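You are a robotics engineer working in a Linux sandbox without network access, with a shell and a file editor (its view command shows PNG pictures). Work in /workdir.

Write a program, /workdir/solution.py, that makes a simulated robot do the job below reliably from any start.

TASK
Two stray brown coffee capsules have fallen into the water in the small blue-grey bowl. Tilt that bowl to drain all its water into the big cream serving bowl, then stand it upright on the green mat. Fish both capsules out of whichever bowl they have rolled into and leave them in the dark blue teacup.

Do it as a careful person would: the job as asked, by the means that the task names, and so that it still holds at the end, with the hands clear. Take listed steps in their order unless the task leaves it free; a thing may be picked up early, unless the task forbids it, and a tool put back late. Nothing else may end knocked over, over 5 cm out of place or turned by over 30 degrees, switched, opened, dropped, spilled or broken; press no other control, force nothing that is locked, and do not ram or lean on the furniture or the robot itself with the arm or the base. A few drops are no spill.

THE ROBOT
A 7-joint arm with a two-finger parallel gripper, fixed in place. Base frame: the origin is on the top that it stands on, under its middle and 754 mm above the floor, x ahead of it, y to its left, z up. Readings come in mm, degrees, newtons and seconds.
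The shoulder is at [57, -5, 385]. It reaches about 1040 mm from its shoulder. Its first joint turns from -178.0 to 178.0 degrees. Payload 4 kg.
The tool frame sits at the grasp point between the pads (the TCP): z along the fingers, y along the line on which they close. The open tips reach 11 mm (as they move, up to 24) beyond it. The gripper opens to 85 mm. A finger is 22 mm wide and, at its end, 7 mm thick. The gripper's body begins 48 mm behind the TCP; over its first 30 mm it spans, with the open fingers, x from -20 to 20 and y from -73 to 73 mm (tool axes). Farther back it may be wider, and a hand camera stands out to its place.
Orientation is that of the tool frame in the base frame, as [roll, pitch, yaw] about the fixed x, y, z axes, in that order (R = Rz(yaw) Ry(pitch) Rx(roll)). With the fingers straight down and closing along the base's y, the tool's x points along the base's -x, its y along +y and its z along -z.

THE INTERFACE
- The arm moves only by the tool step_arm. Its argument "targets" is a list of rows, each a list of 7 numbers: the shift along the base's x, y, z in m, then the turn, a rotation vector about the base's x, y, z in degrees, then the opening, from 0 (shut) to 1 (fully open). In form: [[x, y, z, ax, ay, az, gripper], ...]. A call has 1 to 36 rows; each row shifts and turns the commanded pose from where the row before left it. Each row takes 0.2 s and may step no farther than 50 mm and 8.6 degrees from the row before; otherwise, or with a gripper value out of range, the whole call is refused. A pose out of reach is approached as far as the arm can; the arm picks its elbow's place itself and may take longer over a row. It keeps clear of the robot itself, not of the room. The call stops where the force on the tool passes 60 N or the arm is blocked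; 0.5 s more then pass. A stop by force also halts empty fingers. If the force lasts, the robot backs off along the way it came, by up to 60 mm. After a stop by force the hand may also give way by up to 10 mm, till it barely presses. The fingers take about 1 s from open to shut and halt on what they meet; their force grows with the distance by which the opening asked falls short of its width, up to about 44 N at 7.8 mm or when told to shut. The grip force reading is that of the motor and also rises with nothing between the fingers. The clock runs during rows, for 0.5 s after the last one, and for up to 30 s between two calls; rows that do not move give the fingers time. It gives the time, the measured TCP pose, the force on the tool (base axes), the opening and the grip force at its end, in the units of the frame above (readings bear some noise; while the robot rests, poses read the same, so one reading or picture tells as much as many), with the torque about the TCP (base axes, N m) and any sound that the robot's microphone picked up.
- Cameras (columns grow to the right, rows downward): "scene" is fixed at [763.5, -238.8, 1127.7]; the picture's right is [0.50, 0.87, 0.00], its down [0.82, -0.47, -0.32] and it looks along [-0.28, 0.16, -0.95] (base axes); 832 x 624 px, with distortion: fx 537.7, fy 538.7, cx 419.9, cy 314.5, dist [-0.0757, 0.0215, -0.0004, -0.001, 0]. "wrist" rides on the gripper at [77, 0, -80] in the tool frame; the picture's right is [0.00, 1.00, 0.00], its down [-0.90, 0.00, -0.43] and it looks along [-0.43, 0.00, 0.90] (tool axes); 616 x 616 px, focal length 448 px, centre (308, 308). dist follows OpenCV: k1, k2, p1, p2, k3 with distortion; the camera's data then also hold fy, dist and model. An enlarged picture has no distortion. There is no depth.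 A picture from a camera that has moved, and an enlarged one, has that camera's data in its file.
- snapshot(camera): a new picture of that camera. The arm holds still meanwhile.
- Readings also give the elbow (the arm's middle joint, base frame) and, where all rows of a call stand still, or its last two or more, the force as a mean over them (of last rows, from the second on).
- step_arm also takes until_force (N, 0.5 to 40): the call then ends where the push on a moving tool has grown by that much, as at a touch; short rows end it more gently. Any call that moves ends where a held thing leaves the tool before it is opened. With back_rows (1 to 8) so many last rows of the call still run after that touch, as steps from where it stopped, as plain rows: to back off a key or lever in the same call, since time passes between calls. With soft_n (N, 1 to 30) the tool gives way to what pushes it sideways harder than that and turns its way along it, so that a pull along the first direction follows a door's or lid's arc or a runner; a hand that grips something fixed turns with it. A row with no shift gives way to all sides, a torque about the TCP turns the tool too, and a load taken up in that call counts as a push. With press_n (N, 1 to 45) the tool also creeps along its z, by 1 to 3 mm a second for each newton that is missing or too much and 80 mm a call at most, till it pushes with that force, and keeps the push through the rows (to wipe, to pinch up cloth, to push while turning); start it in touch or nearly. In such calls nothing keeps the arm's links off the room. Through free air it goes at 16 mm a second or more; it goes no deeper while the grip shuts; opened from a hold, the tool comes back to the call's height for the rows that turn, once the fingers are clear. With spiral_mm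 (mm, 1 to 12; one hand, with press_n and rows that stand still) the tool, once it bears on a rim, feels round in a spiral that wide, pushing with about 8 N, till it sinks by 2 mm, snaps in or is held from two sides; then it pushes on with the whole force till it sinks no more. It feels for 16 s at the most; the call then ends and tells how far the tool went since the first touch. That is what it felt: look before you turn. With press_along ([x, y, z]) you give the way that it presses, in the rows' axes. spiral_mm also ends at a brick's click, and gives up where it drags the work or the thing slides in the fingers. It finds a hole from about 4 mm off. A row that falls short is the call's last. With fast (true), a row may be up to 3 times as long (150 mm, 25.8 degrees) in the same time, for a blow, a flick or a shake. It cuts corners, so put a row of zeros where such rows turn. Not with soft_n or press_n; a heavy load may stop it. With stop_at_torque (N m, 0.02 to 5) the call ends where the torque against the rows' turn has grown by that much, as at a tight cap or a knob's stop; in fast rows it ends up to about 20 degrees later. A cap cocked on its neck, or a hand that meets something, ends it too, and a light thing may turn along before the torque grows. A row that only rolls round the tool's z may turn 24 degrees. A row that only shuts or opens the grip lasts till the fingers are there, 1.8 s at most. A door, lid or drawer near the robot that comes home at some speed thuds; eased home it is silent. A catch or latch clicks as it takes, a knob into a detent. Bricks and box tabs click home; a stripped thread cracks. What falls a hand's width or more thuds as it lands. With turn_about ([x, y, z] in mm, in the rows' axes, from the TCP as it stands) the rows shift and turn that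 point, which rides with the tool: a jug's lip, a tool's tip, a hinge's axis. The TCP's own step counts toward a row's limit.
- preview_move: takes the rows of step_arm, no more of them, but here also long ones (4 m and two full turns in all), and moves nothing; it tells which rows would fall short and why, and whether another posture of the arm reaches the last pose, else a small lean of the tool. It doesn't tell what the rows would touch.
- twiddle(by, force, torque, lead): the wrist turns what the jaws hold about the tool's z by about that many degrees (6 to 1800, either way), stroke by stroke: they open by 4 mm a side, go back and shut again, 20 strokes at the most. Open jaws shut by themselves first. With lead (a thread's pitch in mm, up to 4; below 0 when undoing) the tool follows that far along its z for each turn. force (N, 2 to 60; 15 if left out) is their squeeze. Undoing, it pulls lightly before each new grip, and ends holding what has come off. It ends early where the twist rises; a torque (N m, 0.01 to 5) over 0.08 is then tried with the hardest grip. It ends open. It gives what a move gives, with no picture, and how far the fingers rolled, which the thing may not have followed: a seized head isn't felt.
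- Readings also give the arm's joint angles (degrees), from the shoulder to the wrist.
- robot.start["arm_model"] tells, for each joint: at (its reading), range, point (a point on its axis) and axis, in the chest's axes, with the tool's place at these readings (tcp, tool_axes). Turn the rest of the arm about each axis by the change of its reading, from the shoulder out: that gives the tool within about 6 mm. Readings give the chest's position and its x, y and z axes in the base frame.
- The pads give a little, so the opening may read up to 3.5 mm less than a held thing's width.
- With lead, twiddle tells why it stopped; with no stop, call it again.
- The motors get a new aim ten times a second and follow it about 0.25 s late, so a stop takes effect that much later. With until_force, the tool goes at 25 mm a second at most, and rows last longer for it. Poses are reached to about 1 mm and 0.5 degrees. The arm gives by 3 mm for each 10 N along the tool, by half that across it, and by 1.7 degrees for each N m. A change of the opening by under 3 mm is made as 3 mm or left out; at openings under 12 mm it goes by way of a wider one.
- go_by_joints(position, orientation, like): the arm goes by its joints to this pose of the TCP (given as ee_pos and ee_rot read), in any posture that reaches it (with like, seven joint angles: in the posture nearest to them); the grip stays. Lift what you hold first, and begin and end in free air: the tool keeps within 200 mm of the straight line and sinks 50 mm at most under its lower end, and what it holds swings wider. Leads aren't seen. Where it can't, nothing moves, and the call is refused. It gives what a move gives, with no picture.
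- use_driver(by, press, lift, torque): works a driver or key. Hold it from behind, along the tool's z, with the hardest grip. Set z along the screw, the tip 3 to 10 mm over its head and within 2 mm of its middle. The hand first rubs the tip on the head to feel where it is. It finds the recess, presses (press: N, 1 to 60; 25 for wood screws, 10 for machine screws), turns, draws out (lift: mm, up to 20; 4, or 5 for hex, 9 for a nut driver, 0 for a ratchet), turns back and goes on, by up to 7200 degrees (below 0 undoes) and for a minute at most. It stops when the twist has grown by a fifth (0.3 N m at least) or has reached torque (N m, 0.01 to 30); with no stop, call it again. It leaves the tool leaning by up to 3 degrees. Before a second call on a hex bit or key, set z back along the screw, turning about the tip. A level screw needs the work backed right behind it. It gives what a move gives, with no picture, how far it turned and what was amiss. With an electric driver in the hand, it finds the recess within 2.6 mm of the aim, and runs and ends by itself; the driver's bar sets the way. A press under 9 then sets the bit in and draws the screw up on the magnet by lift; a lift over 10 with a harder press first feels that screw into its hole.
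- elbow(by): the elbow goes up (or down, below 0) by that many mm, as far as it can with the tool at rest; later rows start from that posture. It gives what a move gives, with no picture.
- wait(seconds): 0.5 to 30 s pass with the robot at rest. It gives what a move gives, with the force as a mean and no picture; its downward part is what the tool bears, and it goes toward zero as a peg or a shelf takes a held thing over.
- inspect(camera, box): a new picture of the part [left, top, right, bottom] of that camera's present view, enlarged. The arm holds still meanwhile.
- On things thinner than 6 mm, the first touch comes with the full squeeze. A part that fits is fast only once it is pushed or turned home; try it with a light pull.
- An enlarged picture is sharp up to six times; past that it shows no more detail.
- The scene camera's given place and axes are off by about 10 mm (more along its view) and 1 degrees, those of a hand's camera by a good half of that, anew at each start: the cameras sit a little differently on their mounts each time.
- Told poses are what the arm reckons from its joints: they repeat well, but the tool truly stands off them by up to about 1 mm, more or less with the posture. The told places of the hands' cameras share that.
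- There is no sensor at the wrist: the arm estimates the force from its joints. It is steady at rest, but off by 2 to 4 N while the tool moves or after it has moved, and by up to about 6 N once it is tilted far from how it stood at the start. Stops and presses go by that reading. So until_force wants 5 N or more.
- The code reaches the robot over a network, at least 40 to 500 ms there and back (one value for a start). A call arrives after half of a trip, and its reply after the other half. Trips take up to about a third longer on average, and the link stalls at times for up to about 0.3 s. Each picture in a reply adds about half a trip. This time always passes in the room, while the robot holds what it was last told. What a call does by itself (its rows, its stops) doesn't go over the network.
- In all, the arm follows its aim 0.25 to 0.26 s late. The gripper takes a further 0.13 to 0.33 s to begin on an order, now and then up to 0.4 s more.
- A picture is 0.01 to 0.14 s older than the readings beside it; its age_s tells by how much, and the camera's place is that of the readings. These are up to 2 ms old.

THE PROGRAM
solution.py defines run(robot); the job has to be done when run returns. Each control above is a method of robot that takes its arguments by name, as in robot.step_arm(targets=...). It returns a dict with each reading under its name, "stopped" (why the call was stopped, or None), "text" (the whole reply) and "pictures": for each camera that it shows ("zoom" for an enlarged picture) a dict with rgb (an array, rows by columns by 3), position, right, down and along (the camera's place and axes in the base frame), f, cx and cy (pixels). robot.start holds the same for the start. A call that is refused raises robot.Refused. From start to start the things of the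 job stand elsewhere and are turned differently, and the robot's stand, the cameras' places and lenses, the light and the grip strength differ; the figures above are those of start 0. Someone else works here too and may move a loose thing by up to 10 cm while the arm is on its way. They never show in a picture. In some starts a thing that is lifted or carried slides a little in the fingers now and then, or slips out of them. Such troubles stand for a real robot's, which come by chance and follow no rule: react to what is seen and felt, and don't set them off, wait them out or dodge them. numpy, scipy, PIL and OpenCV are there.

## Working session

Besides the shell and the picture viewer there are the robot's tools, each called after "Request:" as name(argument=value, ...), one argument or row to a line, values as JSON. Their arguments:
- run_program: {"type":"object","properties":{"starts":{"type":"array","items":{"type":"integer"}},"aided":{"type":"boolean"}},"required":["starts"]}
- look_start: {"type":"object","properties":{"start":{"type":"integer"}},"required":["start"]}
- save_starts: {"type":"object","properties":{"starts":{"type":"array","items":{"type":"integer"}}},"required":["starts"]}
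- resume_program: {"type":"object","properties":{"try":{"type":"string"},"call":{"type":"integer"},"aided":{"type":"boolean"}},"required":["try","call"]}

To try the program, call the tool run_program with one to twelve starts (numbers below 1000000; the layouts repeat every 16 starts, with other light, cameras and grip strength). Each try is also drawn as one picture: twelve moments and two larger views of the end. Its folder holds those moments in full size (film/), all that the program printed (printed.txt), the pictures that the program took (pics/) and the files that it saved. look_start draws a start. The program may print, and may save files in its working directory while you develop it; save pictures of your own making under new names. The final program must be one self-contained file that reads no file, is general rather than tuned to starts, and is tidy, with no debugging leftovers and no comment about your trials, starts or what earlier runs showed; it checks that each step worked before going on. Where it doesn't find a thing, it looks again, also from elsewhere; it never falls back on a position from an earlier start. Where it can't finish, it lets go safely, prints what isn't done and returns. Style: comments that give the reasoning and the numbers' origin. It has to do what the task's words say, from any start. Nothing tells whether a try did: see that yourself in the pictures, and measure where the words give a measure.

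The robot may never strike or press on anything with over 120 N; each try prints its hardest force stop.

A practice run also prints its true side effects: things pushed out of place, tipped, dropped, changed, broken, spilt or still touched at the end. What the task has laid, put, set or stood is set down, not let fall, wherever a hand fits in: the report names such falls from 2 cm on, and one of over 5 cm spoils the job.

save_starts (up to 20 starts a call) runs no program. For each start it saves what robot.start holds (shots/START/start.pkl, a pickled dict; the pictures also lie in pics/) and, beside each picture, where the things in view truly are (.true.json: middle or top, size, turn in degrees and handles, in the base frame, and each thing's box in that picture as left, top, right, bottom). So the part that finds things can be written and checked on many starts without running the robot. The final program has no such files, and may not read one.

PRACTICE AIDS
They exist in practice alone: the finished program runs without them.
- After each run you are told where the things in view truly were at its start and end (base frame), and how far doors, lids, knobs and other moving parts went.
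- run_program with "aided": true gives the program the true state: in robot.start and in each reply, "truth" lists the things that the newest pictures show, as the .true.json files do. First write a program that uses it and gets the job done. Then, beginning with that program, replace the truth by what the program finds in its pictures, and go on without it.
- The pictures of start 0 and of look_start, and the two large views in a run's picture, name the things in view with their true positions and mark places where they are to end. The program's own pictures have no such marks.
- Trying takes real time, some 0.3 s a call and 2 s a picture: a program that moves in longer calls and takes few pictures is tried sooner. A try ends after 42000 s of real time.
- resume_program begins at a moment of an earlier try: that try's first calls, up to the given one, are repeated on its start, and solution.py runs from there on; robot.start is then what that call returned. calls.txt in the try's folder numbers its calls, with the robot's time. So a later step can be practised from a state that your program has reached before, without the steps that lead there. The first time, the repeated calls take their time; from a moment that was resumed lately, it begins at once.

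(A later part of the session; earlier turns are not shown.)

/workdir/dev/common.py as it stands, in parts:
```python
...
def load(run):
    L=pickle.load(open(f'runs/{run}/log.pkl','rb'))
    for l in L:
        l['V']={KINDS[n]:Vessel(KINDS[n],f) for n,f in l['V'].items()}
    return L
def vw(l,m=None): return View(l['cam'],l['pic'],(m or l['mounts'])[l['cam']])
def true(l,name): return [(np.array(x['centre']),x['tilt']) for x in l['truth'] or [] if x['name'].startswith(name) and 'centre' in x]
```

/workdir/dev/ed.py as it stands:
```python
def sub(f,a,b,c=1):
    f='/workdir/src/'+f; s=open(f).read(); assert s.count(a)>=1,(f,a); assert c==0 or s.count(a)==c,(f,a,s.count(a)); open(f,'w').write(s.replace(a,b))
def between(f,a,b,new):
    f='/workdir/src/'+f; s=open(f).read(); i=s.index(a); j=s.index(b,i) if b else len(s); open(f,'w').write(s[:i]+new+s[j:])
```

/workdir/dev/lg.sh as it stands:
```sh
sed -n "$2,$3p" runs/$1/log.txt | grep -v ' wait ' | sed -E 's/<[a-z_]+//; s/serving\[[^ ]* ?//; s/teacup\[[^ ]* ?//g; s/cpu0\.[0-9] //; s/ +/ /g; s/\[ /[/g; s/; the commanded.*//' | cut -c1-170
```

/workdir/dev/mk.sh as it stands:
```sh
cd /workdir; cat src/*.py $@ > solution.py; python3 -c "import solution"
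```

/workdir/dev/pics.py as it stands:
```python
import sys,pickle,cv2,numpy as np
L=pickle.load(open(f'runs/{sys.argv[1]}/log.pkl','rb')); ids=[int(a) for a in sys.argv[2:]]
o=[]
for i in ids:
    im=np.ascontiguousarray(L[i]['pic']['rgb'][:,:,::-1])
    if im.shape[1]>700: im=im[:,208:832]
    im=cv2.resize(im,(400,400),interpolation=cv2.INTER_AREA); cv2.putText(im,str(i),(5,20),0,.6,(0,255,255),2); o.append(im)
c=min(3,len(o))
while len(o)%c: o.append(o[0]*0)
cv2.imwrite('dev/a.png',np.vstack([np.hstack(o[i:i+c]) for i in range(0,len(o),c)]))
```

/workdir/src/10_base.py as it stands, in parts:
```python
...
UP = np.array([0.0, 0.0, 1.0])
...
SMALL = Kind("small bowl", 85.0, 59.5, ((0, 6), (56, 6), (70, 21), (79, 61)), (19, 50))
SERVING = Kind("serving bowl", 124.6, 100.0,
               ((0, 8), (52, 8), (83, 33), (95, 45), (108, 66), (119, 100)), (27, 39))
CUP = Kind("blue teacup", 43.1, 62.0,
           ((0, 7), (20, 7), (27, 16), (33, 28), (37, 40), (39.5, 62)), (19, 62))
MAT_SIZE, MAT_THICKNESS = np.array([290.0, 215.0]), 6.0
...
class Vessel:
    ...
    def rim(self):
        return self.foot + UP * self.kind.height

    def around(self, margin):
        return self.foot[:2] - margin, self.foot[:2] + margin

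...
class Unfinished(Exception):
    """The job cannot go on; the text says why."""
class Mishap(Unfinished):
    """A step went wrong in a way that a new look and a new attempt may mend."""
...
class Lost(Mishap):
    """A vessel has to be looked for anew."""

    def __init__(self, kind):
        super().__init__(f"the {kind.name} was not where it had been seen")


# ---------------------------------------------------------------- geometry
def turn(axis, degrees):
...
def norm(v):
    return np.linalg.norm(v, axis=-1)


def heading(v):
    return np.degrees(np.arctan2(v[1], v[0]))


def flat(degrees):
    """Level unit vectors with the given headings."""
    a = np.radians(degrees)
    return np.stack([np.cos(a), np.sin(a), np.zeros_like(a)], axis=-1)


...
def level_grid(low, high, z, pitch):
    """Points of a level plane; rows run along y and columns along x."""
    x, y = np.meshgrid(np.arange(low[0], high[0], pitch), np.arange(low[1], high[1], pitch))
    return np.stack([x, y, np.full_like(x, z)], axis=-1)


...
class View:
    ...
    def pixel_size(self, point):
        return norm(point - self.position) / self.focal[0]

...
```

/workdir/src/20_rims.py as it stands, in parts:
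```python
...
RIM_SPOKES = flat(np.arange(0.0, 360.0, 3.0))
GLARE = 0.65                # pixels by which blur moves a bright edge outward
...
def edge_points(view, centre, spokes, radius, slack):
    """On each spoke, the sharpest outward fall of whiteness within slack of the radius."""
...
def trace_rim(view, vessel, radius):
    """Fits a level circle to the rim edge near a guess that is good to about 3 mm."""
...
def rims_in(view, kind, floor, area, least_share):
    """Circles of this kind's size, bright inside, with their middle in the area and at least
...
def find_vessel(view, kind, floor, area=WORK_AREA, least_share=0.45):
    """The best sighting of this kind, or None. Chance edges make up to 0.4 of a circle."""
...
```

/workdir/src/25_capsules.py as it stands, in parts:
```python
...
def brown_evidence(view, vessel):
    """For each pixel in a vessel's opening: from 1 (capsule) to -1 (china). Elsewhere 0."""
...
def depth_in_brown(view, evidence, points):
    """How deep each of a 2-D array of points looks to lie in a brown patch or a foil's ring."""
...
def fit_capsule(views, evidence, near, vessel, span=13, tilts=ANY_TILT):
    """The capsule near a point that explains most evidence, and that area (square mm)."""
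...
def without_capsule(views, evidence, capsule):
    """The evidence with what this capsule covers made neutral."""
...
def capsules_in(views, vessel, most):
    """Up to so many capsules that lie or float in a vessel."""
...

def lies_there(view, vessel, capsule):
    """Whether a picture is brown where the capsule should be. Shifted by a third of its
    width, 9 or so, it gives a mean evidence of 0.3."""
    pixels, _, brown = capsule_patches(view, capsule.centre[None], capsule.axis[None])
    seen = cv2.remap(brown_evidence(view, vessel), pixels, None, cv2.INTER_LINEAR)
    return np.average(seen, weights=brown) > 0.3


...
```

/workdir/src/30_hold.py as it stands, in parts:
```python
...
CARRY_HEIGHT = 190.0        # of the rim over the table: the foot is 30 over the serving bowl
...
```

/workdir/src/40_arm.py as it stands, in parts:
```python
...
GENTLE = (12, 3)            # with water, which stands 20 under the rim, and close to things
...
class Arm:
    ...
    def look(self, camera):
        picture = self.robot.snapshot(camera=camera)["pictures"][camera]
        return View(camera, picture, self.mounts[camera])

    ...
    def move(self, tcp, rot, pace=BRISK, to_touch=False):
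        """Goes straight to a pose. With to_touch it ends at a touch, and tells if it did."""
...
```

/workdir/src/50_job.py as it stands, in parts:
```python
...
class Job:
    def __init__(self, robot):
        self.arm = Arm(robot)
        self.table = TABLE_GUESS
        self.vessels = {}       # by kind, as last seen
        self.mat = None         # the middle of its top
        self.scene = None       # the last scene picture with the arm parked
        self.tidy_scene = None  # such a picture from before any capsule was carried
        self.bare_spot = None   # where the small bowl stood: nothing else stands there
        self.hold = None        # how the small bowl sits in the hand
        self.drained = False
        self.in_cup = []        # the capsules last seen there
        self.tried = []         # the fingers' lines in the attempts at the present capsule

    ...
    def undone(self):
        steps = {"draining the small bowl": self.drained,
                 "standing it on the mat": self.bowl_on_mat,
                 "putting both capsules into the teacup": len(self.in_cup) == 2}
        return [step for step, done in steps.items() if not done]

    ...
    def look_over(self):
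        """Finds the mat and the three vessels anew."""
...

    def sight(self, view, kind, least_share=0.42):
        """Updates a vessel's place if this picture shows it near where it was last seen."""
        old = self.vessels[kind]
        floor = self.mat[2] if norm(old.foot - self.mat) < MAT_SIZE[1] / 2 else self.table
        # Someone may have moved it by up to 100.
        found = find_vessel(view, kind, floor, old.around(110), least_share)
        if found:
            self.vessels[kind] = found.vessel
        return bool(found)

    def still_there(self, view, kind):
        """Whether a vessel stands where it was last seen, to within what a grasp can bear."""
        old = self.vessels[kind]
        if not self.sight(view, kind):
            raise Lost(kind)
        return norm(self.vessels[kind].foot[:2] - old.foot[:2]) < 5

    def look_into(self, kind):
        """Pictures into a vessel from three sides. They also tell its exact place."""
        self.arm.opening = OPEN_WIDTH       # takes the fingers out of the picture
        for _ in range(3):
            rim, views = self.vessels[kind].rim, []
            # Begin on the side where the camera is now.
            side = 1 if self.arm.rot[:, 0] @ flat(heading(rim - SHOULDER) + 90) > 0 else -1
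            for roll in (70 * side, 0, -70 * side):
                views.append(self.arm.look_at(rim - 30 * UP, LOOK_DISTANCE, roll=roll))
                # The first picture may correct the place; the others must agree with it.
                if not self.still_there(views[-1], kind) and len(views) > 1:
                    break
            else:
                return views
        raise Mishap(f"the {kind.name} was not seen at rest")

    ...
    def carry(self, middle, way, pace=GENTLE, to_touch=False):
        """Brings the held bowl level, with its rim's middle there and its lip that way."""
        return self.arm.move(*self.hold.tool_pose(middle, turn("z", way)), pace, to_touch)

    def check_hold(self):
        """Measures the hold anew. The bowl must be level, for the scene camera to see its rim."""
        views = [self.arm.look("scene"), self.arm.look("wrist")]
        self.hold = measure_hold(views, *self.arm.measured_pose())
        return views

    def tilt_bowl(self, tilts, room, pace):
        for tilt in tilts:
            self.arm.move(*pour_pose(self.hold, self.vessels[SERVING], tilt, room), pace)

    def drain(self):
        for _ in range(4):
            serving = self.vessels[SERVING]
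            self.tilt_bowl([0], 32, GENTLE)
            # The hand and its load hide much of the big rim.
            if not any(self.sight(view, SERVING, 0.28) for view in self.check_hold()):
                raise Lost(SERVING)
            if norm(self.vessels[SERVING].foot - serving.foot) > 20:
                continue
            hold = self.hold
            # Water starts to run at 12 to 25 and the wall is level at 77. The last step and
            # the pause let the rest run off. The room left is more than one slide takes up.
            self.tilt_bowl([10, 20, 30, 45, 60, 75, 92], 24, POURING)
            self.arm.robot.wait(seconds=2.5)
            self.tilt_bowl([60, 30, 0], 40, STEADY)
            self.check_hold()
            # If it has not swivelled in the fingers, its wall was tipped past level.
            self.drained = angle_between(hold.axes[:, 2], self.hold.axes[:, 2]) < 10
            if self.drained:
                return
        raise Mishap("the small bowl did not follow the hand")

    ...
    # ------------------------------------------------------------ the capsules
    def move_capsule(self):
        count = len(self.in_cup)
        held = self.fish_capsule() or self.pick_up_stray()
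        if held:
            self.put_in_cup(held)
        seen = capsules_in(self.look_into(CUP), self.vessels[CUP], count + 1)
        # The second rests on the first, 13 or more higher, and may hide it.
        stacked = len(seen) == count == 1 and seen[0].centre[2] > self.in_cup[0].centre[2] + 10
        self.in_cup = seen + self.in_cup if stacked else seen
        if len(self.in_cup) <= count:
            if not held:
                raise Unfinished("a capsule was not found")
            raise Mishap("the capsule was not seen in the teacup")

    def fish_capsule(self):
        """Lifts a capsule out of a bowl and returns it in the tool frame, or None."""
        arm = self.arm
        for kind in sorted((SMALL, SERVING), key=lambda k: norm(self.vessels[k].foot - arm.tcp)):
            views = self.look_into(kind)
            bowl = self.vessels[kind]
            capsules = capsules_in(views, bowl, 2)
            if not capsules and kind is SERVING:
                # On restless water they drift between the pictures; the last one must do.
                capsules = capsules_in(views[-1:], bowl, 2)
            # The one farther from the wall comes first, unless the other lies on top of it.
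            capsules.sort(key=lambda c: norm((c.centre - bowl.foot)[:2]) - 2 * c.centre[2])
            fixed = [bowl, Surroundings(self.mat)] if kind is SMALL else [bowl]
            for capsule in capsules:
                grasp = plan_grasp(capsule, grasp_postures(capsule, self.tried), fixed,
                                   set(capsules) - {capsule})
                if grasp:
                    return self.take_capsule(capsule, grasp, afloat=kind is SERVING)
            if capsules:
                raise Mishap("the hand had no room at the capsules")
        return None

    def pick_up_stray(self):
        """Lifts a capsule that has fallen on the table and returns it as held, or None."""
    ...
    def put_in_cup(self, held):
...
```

```bash
cd /workdir; sh dev/lg.sh 017_start2 74 150 | grep "PIC\|take_c" | sed -E 's/washing\[[^ ]* ?//; s/ q\[[^]]*\]//'; sh dev/lg.sh 017_start3 34 50 | sed -E 's/ q\[[^]]*\]//; s/coffee.*//'; python3 dev/t7.py 017 | cut -c1-200
```

```text
74 look_into PIC#22 wrist coffee [959,-71,24]/65 coffee [891,-29,24]/64 
77 look_into PIC#23 wrist coffee [959,-71,24]/65 coffee [891,-29,24]/64
80 look_into PIC#24 wrist coffee [959,-71,24]/65 coffee [891,-29,24]/64
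83 look_into PIC#25 wrist coffee [959,-71,24]/65 coffee [891,-29,24]/64
86 reach_for PIC#26 wrist coffee [959,-71,24]/65 coffee [891,-29,24]/64
88 reach_for PIC#27 wrist coffee [959,-71,24]/65 coffee [891,-29,24]/64
90 take_capsule step 1 t171 [881.6 -35.5 35.2] [-164 -20 -15] F[0.5 1.8 -0.5] ask26 w30.8 f16.1 
91 take_capsule step 4 t173 [847.2 -53. 116.7] [-164 -19 -15] F[1.1 1.5 -0.6] ask26 w30.8 f16.7 
94 put_in_cup PIC#28 wrist coffee [959,-71,24]/65 coffee [751,175,188]/83
102 look_into PIC#29 wrist coffee [959,-71,24]/65 coffee [781,188,14]/78 
105 look_into PIC#30 wrist coffee [959,-71,24]/65 coffee [781,188,14]/78
108 look_into PIC#31 wrist coffee [959,-71,24]/65 coffee [781,188,14]/78
111 look_into PIC#32 wrist coffee [959,-71,24]/65 coffee [781,188,14]/78
114 look_into PIC#33 wrist coffee [959,-71,24]/65 coffee [781,188,14]/78
117 look_into PIC#34 wrist coffee [959,-71,24]/65 coffee [781,188,14]/78
120 reach_for PIC#35 wrist coffee [959,-71,24]/65 coffee [781,188,14]/78
122 reach_for PIC#36 wrist coffee [959,-71,24]/65 coffee [781,188,14]/78
124 take_capsule step 1 t226 [953.5 -70.1 35.6] [166 -38 18] F[2.9 -1.7 0.6] ask26 w36.0 f36.8 
125 take_capsule step 4 t228 [896.6 -66.2 104.5] [166 -38 18] F[0.7 0.4 -0.5] ask26 w36.0 f37.4 
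128 put_in_cup PIC#37 wrist coffee [744,176,189]/28 coffee [781,188,14]/78
136 look_into PIC#38 wrist coffee [778,170,35]/47 coffee [780,189,14]/78 
139 look_into PIC#39 wrist coffee [778,170,35]/47 coffee [780,189,14]/78
142 look_into PIC#40 wrist coffee [778,170,35]/47 coffee [780,189,14]/78
146 look_into PIC#41 wrist coffee [778,170,35]/47 coffee [780,189,14]/78
149 look_into PIC#42 wrist coffee [778,170,35]/47 coffee [780,189,14]/78
34 take_bowl step 6 t59 [402. 72.1 55.9] [167 0 -1] F[-0.2 -0.3 -8.5] ask0 w4.0 f31.5 
35 carry step 10 t62 [402.3 71.3 171.7] [166 0 -1] F[-0.4 -0.3 -6.8] ask0 w4.0 f31.8 
36 check_hold PIC#11 scene washing[404,-7,154]/1 
37 check_hold PIC#12 wrist washing[404,-7,154]/1 
38 tilt_bowl step 24 t68 [678.9 63.7 175.5] [166 0 62] F[0.7 1.5 -7.3] ask0 w4.0 f31.8 
39 check_hold PIC#13 scene washing[749,30,158]/1 
40 check_hold PIC#14 wrist washing[750,30,159]/1 
41 free_hand step 24 t75 [401.9 71. 171.4] [166 0 -1] F[1. 0.5 -7.4] ask0 w4.0 f31.7 
42 free_hand step 8 t77 [401.6 71.3 80.6] [166 0 -1] F[0.9 -0.1 -7.1] ask0 w4.0 f32.2 
43 free_hand step 16 t81 [401.8 71.5 41.5] [166 0 -1] F[2. 0.4 -4. ] ask0 w4.0 f31.9 
44 free_hand step 1 t82 [402.1 71.3 40.8] [166 0 -1] F[1. -0.2 0.5] ask34 w34.0 f0.1 
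45 free_hand step 4 t83 [402.1 94.5 138.8] [166 0 -1] F[0.7 -1. -0.6] ask34 w34.0 f0.1 
46 overviews step 2 t84 [402.2 93.9 180.9] [166 0 -1] F[0.4 0.5 -0.7] ask34 w34.0 f0.1 
47 overviews step 12 t88 [401.3 -329.3 385.7] [180 0 -44] F[1. -0.6 -0.3] ask34 w34.0 f0.0 
48 overviews go_b t90 [402.2 -330.1 385. ] [-180 0 -44] F[0.9 -1.1 0.2] ask-1 w34.0 f0.0 
49 overviews PIC#15 scene washing[403,-6,25]/0 
50 take_bowl cpu1.7 step 12 t95 [405.6 88.6 179.7] [166 0 -1] F[1.1 -1.5 0.4] ask34 w34.0 f0.0 
017_start2 #38 blue teacup 2.0s n1/2 [(([-2.7, -4.6,  4.5]), 104, 78)]
017_start2 #48 blue teacup 1.9s n1/2 [(([-2.5, -4.6,  5.4]), 104, 78)]
017_start4 #38 blue teacup 3.4s n2/2 [(([ 0.2, -0.5,  0.1]), 129, 129), (([-3.3, -2.7,  2.5]), 100, 78)]
21 triples 3 bad; 24 capsules, err pct [2.4 4.5 7.5]
```

View /workdir/dev/a.png

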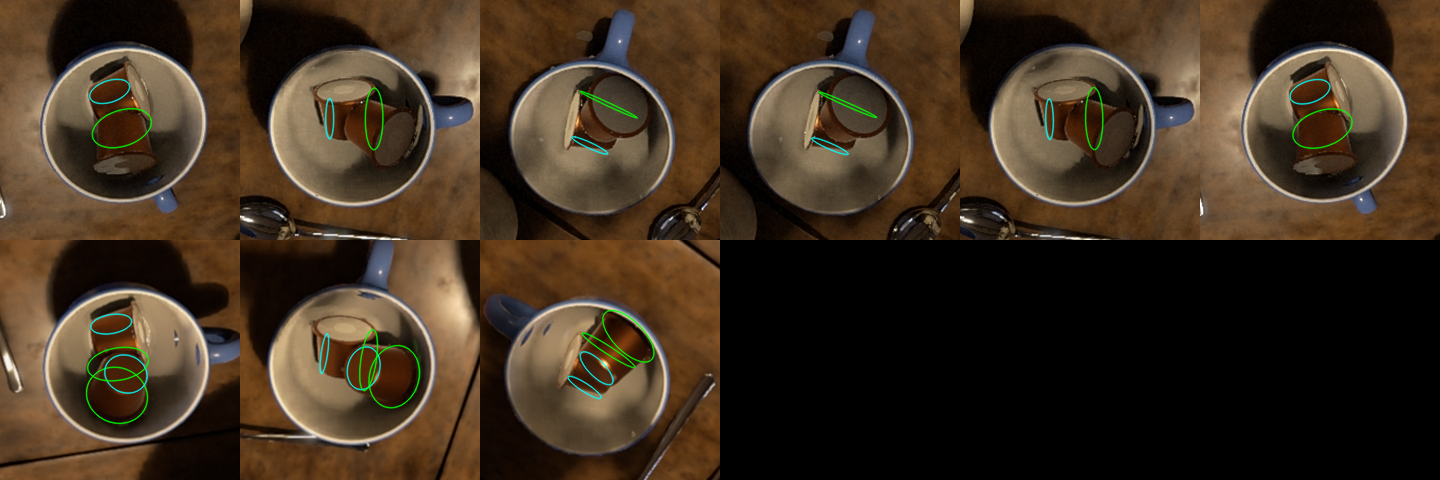

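```bash
cd /workdir && cat > dev/t19.py <<'E'
exec(open('dev/common.py').read())
from multiprocessing import Pool
def one(run):
    L=load(run); out=[]; i=0; first=None
    while i<len(L)-2:
        if all(l['name'].startswith('look_into<move_cap') for l in L[i:i+3]):
            l=L[i+2]; vs=[vw(x) for x in L[i:i+3]]; ves=l['V'][CUP]
            tr=[t for t in true(l,'coffee') if norm(t[0][:2]-ves.foot[:2])<ves.kind.radius]
            grid=level_grid(*ves.around(60),ves.foot[2]+28,1.0); ev=[brown_evidence(v,ves) for v in vs]
            A=[int((depth_in_brown(v,e,grid)>0.5).sum()) for v,e in zip(vs,ev)]
            if len(tr)==1 and first is None: first=capsules_in(vs,ves,1)[0]
            a=0
            if first:
                rest=without_capsule(vs,ev,first); a=fit_capsule(vs,rest,ves.foot,ves,24)[1]
            out.append((len(tr),round(np.mean(A)),A,round(a),run,i,[t[1] for t in tr])); i+=3
        else: i+=1
    return out
runs=[r.split('/')[1] for p in sys.argv[1:] for r in sorted(glob.glob(f'runs/{p}*/log.pkl'))]
cv2.setNumThreads(1)
for r in sorted(sum(Pool(2).map(one,runs,1),[])): print(*r)
E
python3 dev/t19.py 010 013 014 016 017; python3 dev/pics.py 017_start3 13 14
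```

```text
0 0 [0, 0, 0] 0 013_start2 42 []
0 0 [0, 0, 0] 0 016_start15 27 []
1 643 [676, 606, 647] 0 017_start4 29 [78]
1 654 [693, 654, 614] 0 016_start9 31 [78]
1 656 [614, 654, 701] 0 016_start9 41 [78]
1 657 [672, 594, 705] 0 014_start7 27 [78]
1 658 [671, 629, 674] 0 017_start2 29 [78]
1 684 [686, 724, 642] 0 013_start5 28 [78]
1 692 [660, 718, 698] 0 016_start14 26 [78]
1 706 [711, 636, 770] 0 013_start10 34 [78]
1 708 [712, 741, 671] 0 016_start4 29 [78]
1 711 [623, 657, 854] 60 013_start7 43 [78]
1 714 [706, 731, 704] 0 014_start0 33 [57]
1 720 [663, 653, 845] 65 013_start7 33 [78]
1 724 [704, 695, 772] 0 014_start12 27 [78]
1 731 [711, 766, 716] 0 017_start15 26 [78]
1 732 [734, 770, 691] 0 016_start1 30 [78]
1 736 [721, 752, 735] 0 017_start3 36 [78]
1 739 [723, 784, 709] 0 014_start11 27 [78]
1 743 [630, 711, 887] 0 016_start11 26 [78]
1 766 [738, 675, 886] 3 013_start7 25 [78]
1 887 [847, 778, 1037] 0 016_start6 26 [57]
1 1127 [823, 1328, 1230] 1 016_start13 27 [0]
1 1129 [1135, 1253, 1000] 1 010_start3 36 [0]
1 1146 [1263, 937, 1239] 9 010_start3 51 [0]
2 1479 [1550, 1323, 1563] 449 014_start7 37 [78, 78]
2 1546 [1628, 1358, 1652] 427 016_start4 38 [78, 155]
2 1549 [1622, 1588, 1437] 206 017_start2 38 [47, 78]
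2 1554 [1644, 1361, 1656] 452 016_start4 48 [78, 155]
2 1562 [1426, 1477, 1784] 215 017_start2 48 [47, 78]
2 1627 [1528, 1552, 1801] 507 016_start1 39 [143, 78]
2 1654 [1719, 1496, 1746] 264 017_start3 45 [77, 56]
2 1684 [1977, 1679, 1397] 553 017_start15 35 [123, 78]
2 1716 [1451, 1607, 2090] 605 016_start6 35 [110, 78]
2 1766 [1513, 1719, 2066] 567 013_start5 36 [119, 78]
2 1770 [2010, 1923, 1378] 264 016_start13 36 [0, 84]
2 1786 [2074, 1909, 1376] 687 017_start4 38 [129, 78]
2 1801 [1959, 1498, 1947] 674 016_start11 35 [122, 78]
2 1852 [2090, 1799, 1668] 200 014_start0 43 [78, 26]
2 1928 [2185, 2017, 1581] 673 016_start14 35 [114, 78]
2 2026 [2183, 2024, 1871] 163 014_start12 47 [77, 41]
2 2038 [1588, 2192, 2335] 272 013_start10 42 [37, 78]
```

View /workdir/dev/a.png

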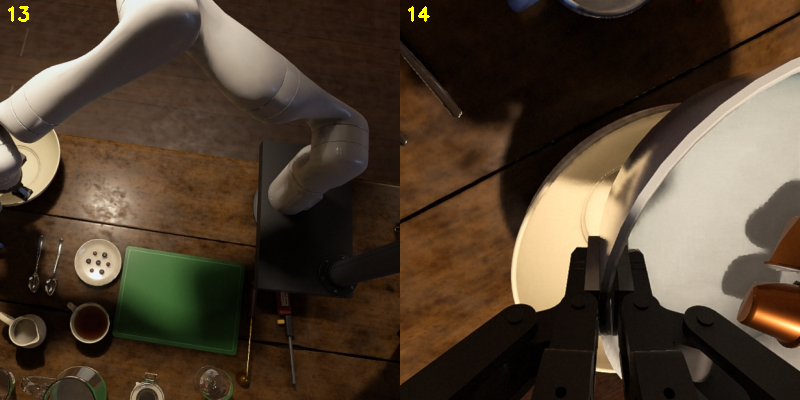

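```bash
cd /workdir && cat > dev/t20.py <<'E'
exec(open('dev/common.py').read())
def on(v,ves):
    P=edge_points(v,ves.rim,RIM_SPOKES,ves.kind.radius+GLARE*v.pixel_size(ves.rim),8)
    return np.sum(np.abs(norm((P-ves.rim)[:,:2])-ves.kind.radius-GLARE*v.pixel_size(ves.rim))<2.5)/120
for run in [r.split('/')[1] for p in sys.argv[1:] for r in sorted(glob.glob(f'runs/{p}*/log.pkl'))]:
    L=load(run); I=[i for i,l in enumerate(L) if l['name'].startswith('check_hold<drain') and L[i-1]['name'].startswith('check_hold<take')]
    for i in I:
        ves=L[i]['V'][SERVING]; V=[vw(L[i]),vw(L[i+1])]
        print(run,i,[[(round(float(norm(s.vessel.foot-ves.foot))),round(s.share,2)) for s in rims_in(v,SERVING,L[i]['table'],ves.around(110),.12)] for v in [vw(L[i-2])]+V],
          'on',[round(float(on(v,ves)),2) for v in V],'chance',round(max(sum(on(v,replace(ves,foot=ves.foot+d*flat(h))) for v in V) for d in (25,50,90) for h in range(0,360,30)),2))
E
python3 dev/t20.py 013 014 016 017
```

```text
013_start10 19 [[(0, 1.0)], [(0, 0.54), (52, 0.25), (87, 0.23)], [(2, 0.32)]] on [0.54, 0.34] chance 0.3
013_start2 13 [[(0, 1.0)], [(0, 0.77), (76, 0.2), (43, 0.15)], []] on [0.79, 0.12] chance 0.3
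013_start5 13 [[(0, 0.99)], [(1, 0.58), (81, 0.26), (111, 0.22), (103, 0.2)], [(1, 0.33)]] on [0.58, 0.33] chance 0.25
013_start7 13 [[(0, 1.0)], [(0, 0.72), (132, 0.27), (111, 0.18), (86, 0.13)], [(4, 0.33)]] on [0.72, 0.24] chance 0.27
014_start0 13 [[(0, 1.0)], [(0, 0.79)], []] on [0.76, 0.17] chance 0.28
014_start11 13 [[(0, 1.0)], [(0, 0.72), (135, 0.24)], [(3, 0.3)]] on [0.72, 0.34] chance 0.23
014_start12 13 [[(0, 1.0)], [(0, 0.65), (37, 0.17), (40, 0.17)], [(1, 0.31), (85, 0.15)]] on [0.65, 0.24] chance 0.32
014_start7 13 [[(0, 1.0)], [(1, 0.69)], [(3, 0.33)]] on [0.7, 0.32] chance 0.26
016_start1 17 [[(0, 0.98)], [(0, 0.61), (125, 0.28), (71, 0.18)], [(3, 0.3)]] on [0.61, 0.33] chance 0.33
016_start11 13 [[(0, 1.0)], [(0, 0.7)], [(1, 0.32)]] on [0.7, 0.27] chance 0.28
016_start13 13 [[(0, 0.98)], [(0, 0.48), (106, 0.24), (33, 0.22), (81, 0.17), (61, 0.17)], [(2, 0.33)]] on [0.49, 0.26] chance 0.38
016_start14 13 [[(0, 1.0)], [(1, 0.55), (76, 0.28), (41, 0.25)], [(4, 0.33)]] on [0.53, 0.23] chance 0.28
016_start15 13 [[(0, 1.0)], [(1, 0.56), (29, 0.23), (62, 0.18)], [(2, 0.32)]] on [0.58, 0.28] chance 0.38
016_start4 13 [[(0, 1.0)], [(0, 0.59), (52, 0.23)], [(72, 0.17)]] on [0.57, 0.16] chance 0.31
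016_start6 13 [[(0, 0.86)], [(0, 0.52), (93, 0.28)], [(1, 0.31), (87, 0.22)]] on [0.52, 0.33] chance 0.34
016_start9 15 [[(0, 1.0)], [(1, 0.71), (61, 0.22), (72, 0.22), (78, 0.17)], [(3, 0.3), (100, 0.22)]] on [0.72, 0.27] chance 0.2
017_start15 13 [[(0, 1.0)], [(0, 0.61), (119, 0.32), (33, 0.27), (115, 0.23), (69, 0.21), (94, 0.2)], [(2, 0.33), (88, 0.23)]] on [0.61, 0.32] chance 0.38
017_start2 13 [[(0, 1.0)], [(0, 0.78)], [(54, 0.24)]] on [0.79, 0.15] chance 0.27
017_start3 13 [[(0, 1.0)], [(45, 0.22), (79, 0.21), (150, 0.18)], [(3, 0.27)]] on [0.35, 0.28] chance 0.32
017_start3 19 [[(0, 1.0)], [(46, 0.3), (123, 0.26), (24, 0.25), (143, 0.2), (34, 0.2)], [(3, 0.31)]] on [0.34, 0.27] chance 0.33
017_start4 13 [[(0, 1.0)], [(0, 0.57), (40, 0.22), (41, 0.19)], [(16, 0.18)]] on [0.57, 0.14] chance 0.32
```

```bash
cd /workdir && cat > /tmp/e.py <<'E'
exec(open('/workdir/dev/ed.py').read())
f='50_job.py'
between(f,"    def drain(self):","            hold = self.hold",'''    def line_up(self, clear):
        """Brings the level bowl over the serving bowl as that stands now. With the tool at the
        pose given as clear, the scene camera sees all of the big rim."""
        for _ in range(4):
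            self.tilt_bowl([0], 32, GENTLE)
            # Here the arm hides much of it. Chance edges make up to 0.4 in both pictures together.
            if sum(trace_rim(view, self.vessels[SERVING], SERVING.radius).share
                   for view in self.check_hold()) > 0.55:
                return
            self.arm.move(*clear, GENTLE)
            if self.still_there(self.arm.look("scene"), SERVING):
                self.tilt_bowl([0], 32, GENTLE)
                return
        raise Mishap("the serving bowl was not seen at rest")

    def drain(self):
        lifted = self.arm.tcp, self.arm.rot
        for _ in range(3):
            self.line_up(lifted)
''')
between(f,"    def sight(self","    def look_into(",'''    def still_there(self, view, kind):
        """Updates a vessel's place, and tells if it is the old one within what a grasp can bear."""
        old = self.vessels[kind]
        floor = self.mat[2] if norm(old.foot - self.mat) < MAT_SIZE[1] / 2 else self.table
        # Someone may have moved it by up to 100.
        found = find_vessel(view, kind, floor, old.around(110))
        if not found:
            raise Lost(f"the {kind.name} was not where it had been seen")
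        self.vessels[kind] = found.vessel
        return norm(found.vessel.foot[:2] - old.foot[:2]) < 5

''')
between(f,"    def move_capsule(self","    def fish_capsule(",'''    def move_capsule(self):
        held = self.fish_capsule() or self.pick_up_stray()
        if held:
            self.put_in_cup(held)
        views, before = self.look_into(CUP), self.count
        self.count = count_capsules(views, self.vessels[CUP])
        self.in_cup = capsules_in(views, self.vessels[CUP], 1) if self.count == 1 else []
        if self.count <= before:
            if not held:
                raise Unfinished("a capsule was not found")
            raise Mishap("the capsule was not seen in the teacup")

''')
sub(f,'''        self.in_cup = []        # the capsules last seen there
''','''        self.count = 0          # of the capsules in the teacup
        self.in_cup = []        # the one that lies there, for the next to be laid beside or on
''')
sub(f,"len(self.in_cup) == 2","self.count == 2")
sub('10_base.py','''

    def __init__(self, kind):
        super().__init__(f"the {kind.name} was not where it had been seen")
''','\n')
sub('25_capsules.py','''def lies_there(''','''def count_capsules(views, cup):
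    """Two in the cup lie too close for the model, but the area of their outline tells: 640 to
    1150 square mm for one, as it lies or stands, and 1450 or more for two."""
    grid = level_grid(*cup.around(60), cup.foot[2] + 28, 1.0)
    area = np.mean([np.sum(depth_in_brown(view, brown_evidence(view, cup), grid) > 0.5)
                    for view in views])
    return int(np.searchsorted([300, 1300], area))


def lies_there(''')
E
python3 /tmp/e.py; cat > dev/t20.py <<'E'
exec(open('dev/common.py').read())
on=lambda v,ves: trace_rim(v,ves,SERVING.radius).share
for run in [r.split('/')[1] for p in sys.argv[1:] for r in sorted(glob.glob(f'runs/{p}*/log.pkl'))]:
    L=load(run); I=[i for i,l in enumerate(L) if l['name'].startswith('check_hold<drain') and L[i-1]['name'].startswith('check_hold<take')]
    for i in I:
        ves=L[i]['V'][SERVING]; V=[vw(L[i]),vw(L[i+1])]
        print(run,i,'on',round(sum(on(v,ves) for v in V),2),'chance',round(max(sum(on(v,replace(ves,foot=ves.foot+d*flat(h))) for v in V) for d in (25,50,90) for h in range(0,360,30)),2),
        'small at hover',[[round(s.share,2) for s in rims_in(vw(l),SMALL,l['table'],l['V'][SMALL].around(110),.3)] for l in L if l['name'].startswith('take_bowl')],
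        'look_into min',min(max([s.share for k in (SMALL,SERVING) for s in rims_in(vw(l),k,l['V'][k].foot[2],l['V'][k].around(20),.2)]+[0]) for l in L[:45] if l['name'].startswith('look_into<fi')).__round__(2))
E
python3 dev/t20.py 014 016 017
```

```text
014_start0 13 on 1.03 chance 0.37 small at hover [[0.61]] look_into min 0.96
014_start11 13 on 1.05 chance 0.33 small at hover [[0.57]] look_into min 1.0
014_start12 13 on 0.96 chance 0.41 small at hover [[0.59]] look_into min 0.93
014_start7 13 on 1.04 chance 0.61 small at hover [[0.67]] look_into min 0.97
016_start1 17 on 0.93 chance 0.38 small at hover [[0.58], [0.56], [0.57]] look_into min 0.99
016_start11 13 on 1.02 chance 0.38 small at hover [[0.57]] look_into min 0.99
016_start13 13 on 0.78 chance 0.44 small at hover [[0.58]] look_into min 1.0
016_start14 13 on 0.82 chance 0.45 small at hover [[0.58]] look_into min 1.0
016_start15 13 on 0.88 chance 0.47 small at hover [[0.6]] look_into min 0.94
016_start4 13 on 0.78 chance 0.34 small at hover [[0.63]] look_into min 0.94
016_start6 13 on 0.83 chance 0.4 small at hover [[0.6]] look_into min 0.99
016_start9 15 on 1.01 chance 0.69 small at hover [[0.55], [0.78], [0.54]] look_into min 0.94
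017_start15 13 on 0.93 chance 0.47 small at hover [[0.62]] look_into min 0.97
017_start2 13 on 0.93 chance 0.93 small at hover [[0.66]] look_into min 0.92
017_start3 13 on 0.69 chance 0.41 small at hover [[0.61], [0.6]] look_into min 0.97
017_start3 19 on 0.66 chance 0.39 small at hover [[0.61], [0.6]] look_into min 0.97
017_start4 13 on 0.74 chance 0.42 small at hover [[0.63]] look_into min 0.96
```

```bash
cd /workdir && cat > /tmp/e.py <<'E'
exec(open('/workdir/dev/ed.py').read())
f='50_job.py'
between(f,"            # Here the arm hides much","                return\n",'''            serving = self.vessels[SERVING]
            arcs = [trace_rim(view, serving, SERVING.radius) for view in self.check_hold()]
            # Here the arm hides much of it, so the arcs in both pictures have to add up.
            if sum(a.share for a in arcs if norm(a.vessel.foot - serving.foot) < 10) > 0.5:
''')
E
python3 /tmp/e.py; sed -i 's/^on=.*/on=lambda v,ves: (lambda s: s.share*(norm(s.vessel.foot-ves.foot)<10))(trace_rim(v,ves,SERVING.radius))/' dev/t20.py; python3 dev/t20.py 014 016 017 | cut -c1-40 | paste - - ; sh dev/mk.sh; awk 'length>100{print FILENAME": "FNR}' solution.py; python3 -m pyflakes solution.py 2>&1 | head; sed -n '/^class Job/,$p' solution.py
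```

```text
014_start0 13 on 1.03 chance 0.37 small 	014_start11 13 on 1.05 chance 0.32 small
014_start12 13 on 0.96 chance 0.41 small	014_start7 13 on 1.04 chance 0.32 small 
016_start1 17 on 0.92 chance 0.38 small 	016_start11 13 on 1.02 chance 0.38 small
016_start13 13 on 0.78 chance 0.44 small	016_start14 13 on 0.82 chance 0.45 small
016_start15 13 on 0.88 chance 0.48 small	016_start4 13 on 0.78 chance 0.34 small 
016_start6 13 on 0.83 chance 0.36 small 	016_start9 15 on 1.01 chance 0.27 small 
017_start15 13 on 0.93 chance 0.47 small	017_start2 13 on 0.93 chance 0.43 small 
017_start3 13 on 0.69 chance 0.41 small 	017_start3 19 on 0.66 chance 0.39 small 
017_start4 13 on 0.74 chance 0.42 small 	
solution.py: 1076
python3.13: No module named pyflakes
class Job:
    def __init__(self, robot):
        self.arm = Arm(robot)
        self.table = TABLE_GUESS
        self.vessels = {}       # by kind, as last seen
        self.mat = None         # the middle of its top
        self.scene = None       # the last scene picture with the arm parked
        self.tidy_scene = None  # such a picture from before any capsule was carried
        self.bare_spot = None   # where the small bowl stood: nothing else stands there
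        self.hold = None        # how the small bowl sits in the hand
        self.drained = False
        self.count = 0          # of the capsules in the teacup
        self.in_cup = []        # the one that lies there, for the next to be laid beside or on
        self.tried = []         # the fingers' lines in the attempts at the present capsule

    @property
    def bowl_on_mat(self):
        # Within 35 of the middle, its foot is on the mat with 15 to spare.
        return self.drained and norm(self.vessels[SMALL].foot - self.mat) < 35

    def undone(self):
        steps = {"draining the small bowl": self.drained,
                 "standing it on the mat": self.bowl_on_mat,
                 "putting both capsules into the teacup": self.count == 2}
        return [step for step, done in steps.items() if not done]

    def work(self):
        self.survey()
        # With no mishap this takes three rounds: the bowl and each capsule.
        for _ in range(16):
            try:
                if self.bowl_on_mat:
                    self.move_capsule()
                else:
                    self.move_bowl()
            except Mishap as mishap:
                print(f"While {self.undone()[0]}: {mishap}.")
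                if isinstance(mishap, Dropped) and not self.drained:
                    print("Its water may have been spilt, and a spill is not made good.")
                self.free_hand()
                if isinstance(mishap, Lost):
                    self.look_over()
            if not self.undone():
                self.look_over()        # clears the hand, and shows whether the bowl has stayed
                if not self.undone():
                    return
        raise Unfinished("too many attempts failed")

    def free_hand(self):
        """Puts what is held back where it was taken, the way it came, and goes up."""
        arm = self.arm
        if arm.trail:
            (tcp, rot), *later = arm.trail
            # It may have slid down in the fingers, so feel for the last 40.
            way = [(tcp + 40 * UP, rot)] + [pose for pose in later if pose[0][2] > tcp[2] + 40]
            for pose in reversed(way):
                with suppress(Mishap):      # the pose before a missed one is an easier one
                    arm.move(*pose, GENTLE)
            arm.feel(tcp, rot, CREEPING)
        arm.let_go(np.clip(arm.width + 6, WALL_OPENING, OPEN_WIDTH))
        arm.draw_back(np.clip(self.table + TRAVEL_HEIGHT - arm.tcp[2], 0, 100))

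    # ------------------------------------------------------------ looking
    def overviews(self):
        """The table from the scene camera, and then from the hand at several places."""
        self.arm.park()
        self.scene = self.arm.look("scene")
        yield self.scene
        for reach, way in ((400, -15), (700, -15), (700, 10), (450, 20), (350, 45)):
            yield self.arm.look_at(SHOULDER * [1, 1, 0] + reach * flat(way), 520)

    def look_over(self):
        """Finds the mat and the three vessels anew."""
        mat, found = None, {}
        for view in self.overviews():
            mat = find_mat(view, self.table) if mat is None else mat
            for kind in (SMALL, SERVING, CUP):
                found[kind] = found.get(kind) or find_vessel(view, kind, self.table)
            if mat is not None and all(found.values()):
                self.mat = mat
                self.vessels = {kind: sighting.vessel for kind, sighting in found.items()}
                return list(found.values())
        missing = [kind.name for kind in found if not found[kind]] + ["mat"] * (mat is None)
        raise Unfinished("not found standing on the table: " + ", ".join(missing))

    def survey(self):
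        """Calibrates the cameras on the three rims, seen from near and far and from all sides."""
        for _ in range(3):
            sightings = self.look_over()
            small, serving, cup = (self.vessels[kind].rim for kind in (SMALL, SERVING, CUP))
            between = (serving + cup) / 2
            for pose in ((small, 320, 0, 70), (small, 260, 10, 0), (small, 320, 0, -70),
                         (between, 460, 25, -50), (serving, 360, 45, 0), (cup, 280, 40, 0),
                         (between, 460, 25, 50), ((small + serving + cup) / 3, 520, 25, 0)):
                view = self.arm.look_at(*pose)
                # Before calibration the scene camera's places are off by up to 45.
                for kind, vessel in self.vessels.items():
                    if found := find_vessel(view, kind, self.table, vessel.around(70), 0.6):
                        sightings.append(found)
            while len(sightings) >= 12:
                mounts, table, misfits = calibrate(sightings)
                if max(misfits) < 1.2:
                    self.arm.mounts, self.table = mounts, table
                    self.look_over()
                    self.tidy_scene, self.bare_spot = self.scene, self.vessels[SMALL].foot
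                    return
                # Rims are round to under 1. One that fits worse was mistaken, or moved meanwhile.
                del sightings[np.argmax(misfits)]
        raise Unfinished("the pictures of the rims do not agree")

    def still_there(self, view, kind):
        """Updates a vessel's place, and tells if it is the old one within what a grasp can bear."""
        old = self.vessels[kind]
        floor = self.mat[2] if norm(old.foot - self.mat) < MAT_SIZE[1] / 2 else self.table
        # Someone may have moved it by up to 100.
        found = find_vessel(view, kind, floor, old.around(110))
        if not found:
            raise Lost(f"the {kind.name} was not where it had been seen")
        self.vessels[kind] = found.vessel
        return norm(found.vessel.foot[:2] - old.foot[:2]) < 5

    def look_into(self, kind):
        """Pictures into a vessel from three sides. They also tell its exact place."""
        self.arm.opening = OPEN_WIDTH       # takes the fingers out of the picture
        for _ in range(3):
            rim, views = self.vessels[kind].rim, []
            # Begin on the side where the camera is now.
            side = 1 if self.arm.rot[:, 0] @ flat(heading(rim - SHOULDER) + 90) > 0 else -1
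            for roll in (70 * side, 0, -70 * side):
                views.append(self.arm.look_at(rim - 30 * UP, LOOK_DISTANCE, roll=roll))
                # The first picture may correct the place; the others must agree with it.
                if not self.still_there(views[-1], kind) and len(views) > 1:
                    break
            else:
                return views
        raise Mishap(f"the {kind.name} was not seen at rest")

    # ------------------------------------------------------------ the small bowl
    def move_bowl(self):
        self.take_bowl()
        if not self.drained:
            self.drain()
        self.stand_bowl()

    def take_bowl(self):
        arm, self.hold = self.arm, planned_hold()
        for _ in range(4):
            tcp, rot = bowl_grasp(self.vessels[SMALL], [self.vessels[SERVING], self.vessels[CUP]])
            arm.opening = WALL_OPENING
            # From 70 back the tips are 40 over the rim, and the camera sees most of it.
            arm.travel(tcp - 70 * rot[:, 2], rot)
            if self.still_there(arm.look("wrist"), SMALL):
                break
        else:
            raise Mishap("the small bowl was not seen at rest")
        tcp, rot = self.hold.tool_pose(self.vessels[SMALL].rim, rot @ self.hold.axes)
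        if arm.feel(tcp, rot):
            raise Mishap("the fingers met something on their way to the small bowl")
        arm.grip(0)
        if not arm.gripping or arm.width > 9:       # the wall is 5 or 6 thick
            raise Mishap("the fingers missed the small bowl's wall")
        arm.hold_on()
        arm.move(tcp + 15 * UP, rot, CREEPING)
        self.carry(self.vessels[SMALL].foot + CARRY_HEIGHT * UP, heading(rot @ self.hold.axes[:, 0]))
        self.check_hold()
        if self.hold.middle[2] - planned_hold().middle[2] > 12:
            raise Mishap("the small bowl slid down in the fingers")

    def carry(self, middle, way, pace=GENTLE, to_touch=False):
        """Brings the held bowl level, with its rim's middle there and its lip that way."""
        return self.arm.move(*self.hold.tool_pose(middle, turn("z", way)), pace, to_touch)

    def check_hold(self):
        """Measures the hold anew. The bowl must be level, for the scene camera to see its rim."""
        views = [self.arm.look("scene"), self.arm.look("wrist")]
        self.hold = measure_hold(views, *self.arm.measured_pose())
        return views

    def tilt_bowl(self, tilts, room, pace):
        for tilt in tilts:
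            self.arm.move(*pour_pose(self.hold, self.vessels[SERVING], tilt, room), pace)

    def line_up(self, clear):
        """Brings the level bowl over the serving bowl as that stands now. With the tool at the
        pose given as clear, the scene camera sees all of the big rim."""
        for _ in range(4):
            self.tilt_bowl([0], 32, GENTLE)
            serving = self.vessels[SERVING]
            arcs = [trace_rim(view, serving, SERVING.radius) for view in self.check_hold()]
            # Here the arm hides much of it, so the arcs in both pictures have to add up.
            if sum(a.share for a in arcs if norm(a.vessel.foot - serving.foot) < 10) > 0.5:
                return
            self.arm.move(*clear, GENTLE)
            if self.still_there(self.arm.look("scene"), SERVING):
                self.tilt_bowl([0], 32, GENTLE)
                return
        raise Mishap("the serving bowl was not seen at rest")

    def drain(self):
        lifted = self.arm.tcp, self.arm.rot
        for _ in range(3):
            self.line_up(lifted)
            hold = self.hold
            # Water starts to run at 12 to 25 and the wall is level at 77. The last step and
            # the pause let the rest run off. The room left is more than one slide takes up.
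            self.tilt_bowl([10, 20, 30, 45, 60, 75, 92], 24, POURING)
            self.arm.robot.wait(seconds=2.5)
            self.tilt_bowl([60, 30, 0], 40, STEADY)
            self.check_hold()
            # If it has not swivelled in the fingers, its wall was tipped past level.
            self.drained = angle_between(hold.axes[:, 2], self.hold.axes[:, 2]) < 10
            if self.drained:
                return
        raise Mishap("the small bowl did not follow the hand")

    def stand_bowl(self):
        arm = self.arm
        # The hand ends on the mat's right front, away from the tall glasses behind it.
        way = heading(self.mat - SHOULDER) + 50
        # By way of the bare spot the bowl passes over the least tableware.
        self.carry(self.bare_spot + CARRY_HEIGHT * UP, way + 70, STEADY)
        self.carry(self.mat + CARRY_HEIGHT * UP, way, STEADY)
        self.check_hold()
        self.carry(self.mat + (SMALL.height + 22) * UP, way, GENTLE)
        if not self.carry(self.mat + (SMALL.height - 20) * UP, way, CREEPING, to_touch=True):
            raise Mishap("the mat was not felt under the bowl")
        arm.let_go(WALL_OPENING)
        arm.draw_back(100)
        self.look_over()
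        self.tidy_scene = self.scene

    # ------------------------------------------------------------ the capsules
    def move_capsule(self):
        held = self.fish_capsule() or self.pick_up_stray()
        if held:
            self.put_in_cup(held)
        views, before = self.look_into(CUP), self.count
        self.count = count_capsules(views, self.vessels[CUP])
        self.in_cup = capsules_in(views, self.vessels[CUP], 1) if self.count == 1 else []
        if self.count <= before:
            if not held:
                raise Unfinished("a capsule was not found")
            raise Mishap("the capsule was not seen in the teacup")

    def fish_capsule(self):
        """Lifts a capsule out of a bowl and returns it in the tool frame, or None."""
        arm = self.arm
        for kind in sorted((SMALL, SERVING), key=lambda k: norm(self.vessels[k].foot - arm.tcp)):
            views = self.look_into(kind)
            bowl = self.vessels[kind]
            capsules = capsules_in(views, bowl, 2)
            if not capsules and kind is SERVING:
                # On restless water they drift between the pictures; the last one must do.
                capsules = capsules_in(views[-1:], bowl, 2)
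            # The one farther from the wall comes first, unless the other lies on top of it.
            capsules.sort(key=lambda c: norm((c.centre - bowl.foot)[:2]) - 2 * c.centre[2])
            fixed = [bowl, Surroundings(self.mat)] if kind is SMALL else [bowl]
            for capsule in capsules:
                grasp = plan_grasp(capsule, grasp_postures(capsule, self.tried), fixed,
                                   set(capsules) - {capsule})
                if grasp:
                    return self.take_capsule(capsule, grasp, afloat=kind is SERVING)
            if capsules:
                raise Mishap("the hand had no room at the capsules")
        return None

    def pick_up_stray(self):
        """Lifts a capsule that has fallen on the table and returns it as held, or None."""
        self.look_over()
        for place in new_patches(self.tidy_scene, self.scene, self.table):
            vessels = self.vessels.values()
            if all(norm((place - v.foot)[:2]) > v.kind.radius for v in vessels):
                capsule = Capsule(place, -UP)       # however it lies, the fingers square it up
                grasp = plan_grasp(capsule, grasp_postures(capsule, self.tried), vessels, [])
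                if grasp:
                    return self.take_capsule(capsule, grasp, afloat=False)
        return None

    def take_capsule(self, capsule, grasp, afloat):
        arm, rot = self.arm, grasp[1]
        self.tried.append(rot[:, 1])
        capsule = self.reach_for(capsule, grasp, afloat)
        # At 26 the squeeze on its body, 30 wide, is mild, and fingers that slip off the flange
        # still catch it. Its narrow end needs 22.
        for opening in (26, 22):
            arm.grip(opening)
            if arm.gripping:
                break
        else:
            raise Mishap("the fingers missed the capsule")
        arm.hold_on()
        held = Capsule((capsule.centre - arm.tcp) @ rot * [1, 0, 1], capsule.axis @ rot)
        arm.draw_back(90)
        self.tried = []
        return held

    def reach_for(self, capsule, grasp, afloat):
        """Brings the fingers round a capsule, wherever it drifts, and returns it as last seen."""
        arm, bowl, drifting = self.arm, self.vessels[SERVING], False
        # From 100 back the tips are over the rims, and from 45 back still over the capsules.
        # The last look, with the fingers down, leaves it the least time to drift on.
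        for back, go in ((100, arm.travel), (45, arm.feel), (0, arm.feel)):
            tcp, rot, arm.opening = grasp
            touched = go(*within_reach(tcp - back * rot[:, 2], rot))
            if touched and norm(tcp - arm.tcp) > 8:
                raise Mishap("the hand met something on its way to the capsule")
            if touched or back == 0 and not drifting:
                return capsule
            if afloat:
                view = arm.look("wrist")
                drifting = drifting or not lies_there(view, bowl, capsule)
            if drifting:
                capsule = track_capsule(view, bowl, capsule)
                grasp = plan_grasp(capsule, [(0, rot)], [bowl], [])
                if not grasp:
                    raise Mishap("the capsule drifted to where the hand had no room")
        arm.feel(grasp[0], rot)
        return capsule

    def put_in_cup(self, held):
        arm = self.arm
        for _ in range(3):
            rim = self.vessels[CUP].rim
            arm.travel(*within_reach(rim, hand_at(rim, 0, 0), PAST_THE_LOAD), STEADY)
            if self.still_there(arm.look("wrist"), CUP):
                break
        else:
            raise Mishap("the teacup was not seen at rest")
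        cup = self.vessels[CUP]
        opening = arm.width + 5     # the pads give by up to 3.5
        tcp, rot = plan_release(held, opening, cup, [self.vessels[SERVING]], self.in_cup)
        arm.move(*within_reach(np.array([*tcp[:2], cup.rim[2] + 65]), rot), STEADY)
        arm.feel(tcp, rot)
        # Stopped with its middle well over the rim, it might roll off outside.
        if (arm.tcp + rot @ held.centre)[2] > cup.rim[2] + 14:
            raise Mishap("the capsule did not go into the teacup")
        arm.let_go(opening)
        arm.move(*within_reach(arm.tcp + 70 * UP, rot), GENTLE)


def run(robot):
    job = Job(robot)
    try:
        job.work()
    except (Unfinished, robot.Refused) as trouble:
        print(f"Stopped, as {trouble}. Not done: {'; '.join(job.undone()) or 'the last check'}.")
        try:
            job.free_hand()
        except (Unfinished, robot.Refused) as hindrance:
            print(f"The hand could not be freed, as {hindrance}.")
```

```bash
cd /workdir && cat > /tmp/e.py <<'E'
exec(open('/workdir/dev/ed.py').read())
f='50_job.py'
sub(f,'''            # Here the arm hides much of it, so the arcs in both pictures have to add up.
            if sum(a.share for a in arcs if norm(a.vessel.foot - serving.foot) < 10) > 0.5:''','''            # The arm hides much of it. Its arcs in both pictures must add up to more than the
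            # half circle that chance edges may make.
            if sum(a.share for a in arcs if norm(a.vessel.foot - serving.foot) < 10) > 0.55:''')
sub(f,'''        self.carry(self.vessels[SMALL].foot + CARRY_HEIGHT * UP, heading(rot @ self.hold.axes[:, 0]))
''','''        arm.move(tcp + (CARRY_HEIGHT - SMALL.height) * UP, rot, GENTLE)
''')
E
python3 /tmp/e.py; sed -n 56,64p runs/013_start2/log.txt | cut -c1-130; cat > dev/mkresume.py <<'E'
import sys,pickle
L=pickle.load(open(f'runs/{sys.argv[1]}/log.pkl','rb')); l=L[int(sys.argv[2])]
open('dev/resume.py','w').write(f'''
def _survey(self):
    self.arm.mounts={{k:np.array(v) for k,v in { {k:v.tolist() for k,v in l['mounts'].items()} }.items()}}; self.table={float(l['table'])}
    self.vessels={{k:Vessel(k,np.array({ {k:v.tolist() for k,v in l['V'].items()} }[k.name])) for k in (SMALL,SERVING,CUP)}}
    self.mat=np.array({l['mat'].tolist()}); self.drained=True; self.arm.opening=self.arm.width
    self.look_over(); self.tidy_scene=self.scene
Job.survey=_survey
''')
E
python3 dev/mkresume.py 013_start2 21; sh dev/mk.sh dev/hook.py dev/resume.py
```

```text
56 check_hold<stand_bowl cpu0.0 PIC#17 scene washing[341,228,161]/1 serving[912,-68,42]/0 coffee [918,-16,23]/53 teacup[784,174,23
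57 check_hold<stand_bowl cpu0.0 PIC#18 wrist washing[341,228,161]/1 serving[912,-68,42]/0 coffee [921,-17,23]/54 teacup[784,174,23
58 carry<stand_bowl cpu0.2 step 10 t115 [418.2 227.8  69.3] [166   0 -91] F[ 1.3  1.6 -4.7] ask0 w3.8 f39.7 q[  29   52    2   98 
59 carry<stand_bowl cpu0.0 step 17 t118 [419.9 227.7  45.6] [166   0 -90] F[ 2.3  0.4 -3.8] ask0 w3.8 f38.8 q[  28   55    2   97 
60 stand_bowl<move_bowl cpu0.0 step 1 t120 [418.7 227.8  45.6] [166   0 -90] F[ 2.7  0.6 -0.2] ask34 w33.9 f0.0 q[  28   55    2  
61 stand_bowl<move_bowl cpu0.0 step 5 t122 [443.1 228.9 141.3] [166   0 -90] F[ 0.2  1.  -1. ] ask34 w33.9 f0.2 q[  29   46    4  
62 stand_bowl<move_bowl cpu0.0 PIC#19 wrist washing[342,230,28]/0 serving[912,-68,42]/0 coffee [958,-36,23]/54 teacup[784,174,23]/
63 look_into<find_capsules cpu0.1 step 1 t123 [443.1 228.4 179.4] [166   0 -91] F[ 2.4  1.  -2. ] ask85 w85.0 f0.0 q[  29   42    
64 look_into<find_capsules cpu0.0 step 9 t126 [356.2 219.5 198.4] [-179    0  -31] F[ 1.6  0.4 -0.4] ask85 w85.0 f0.1 q[ 29  26 -1
```

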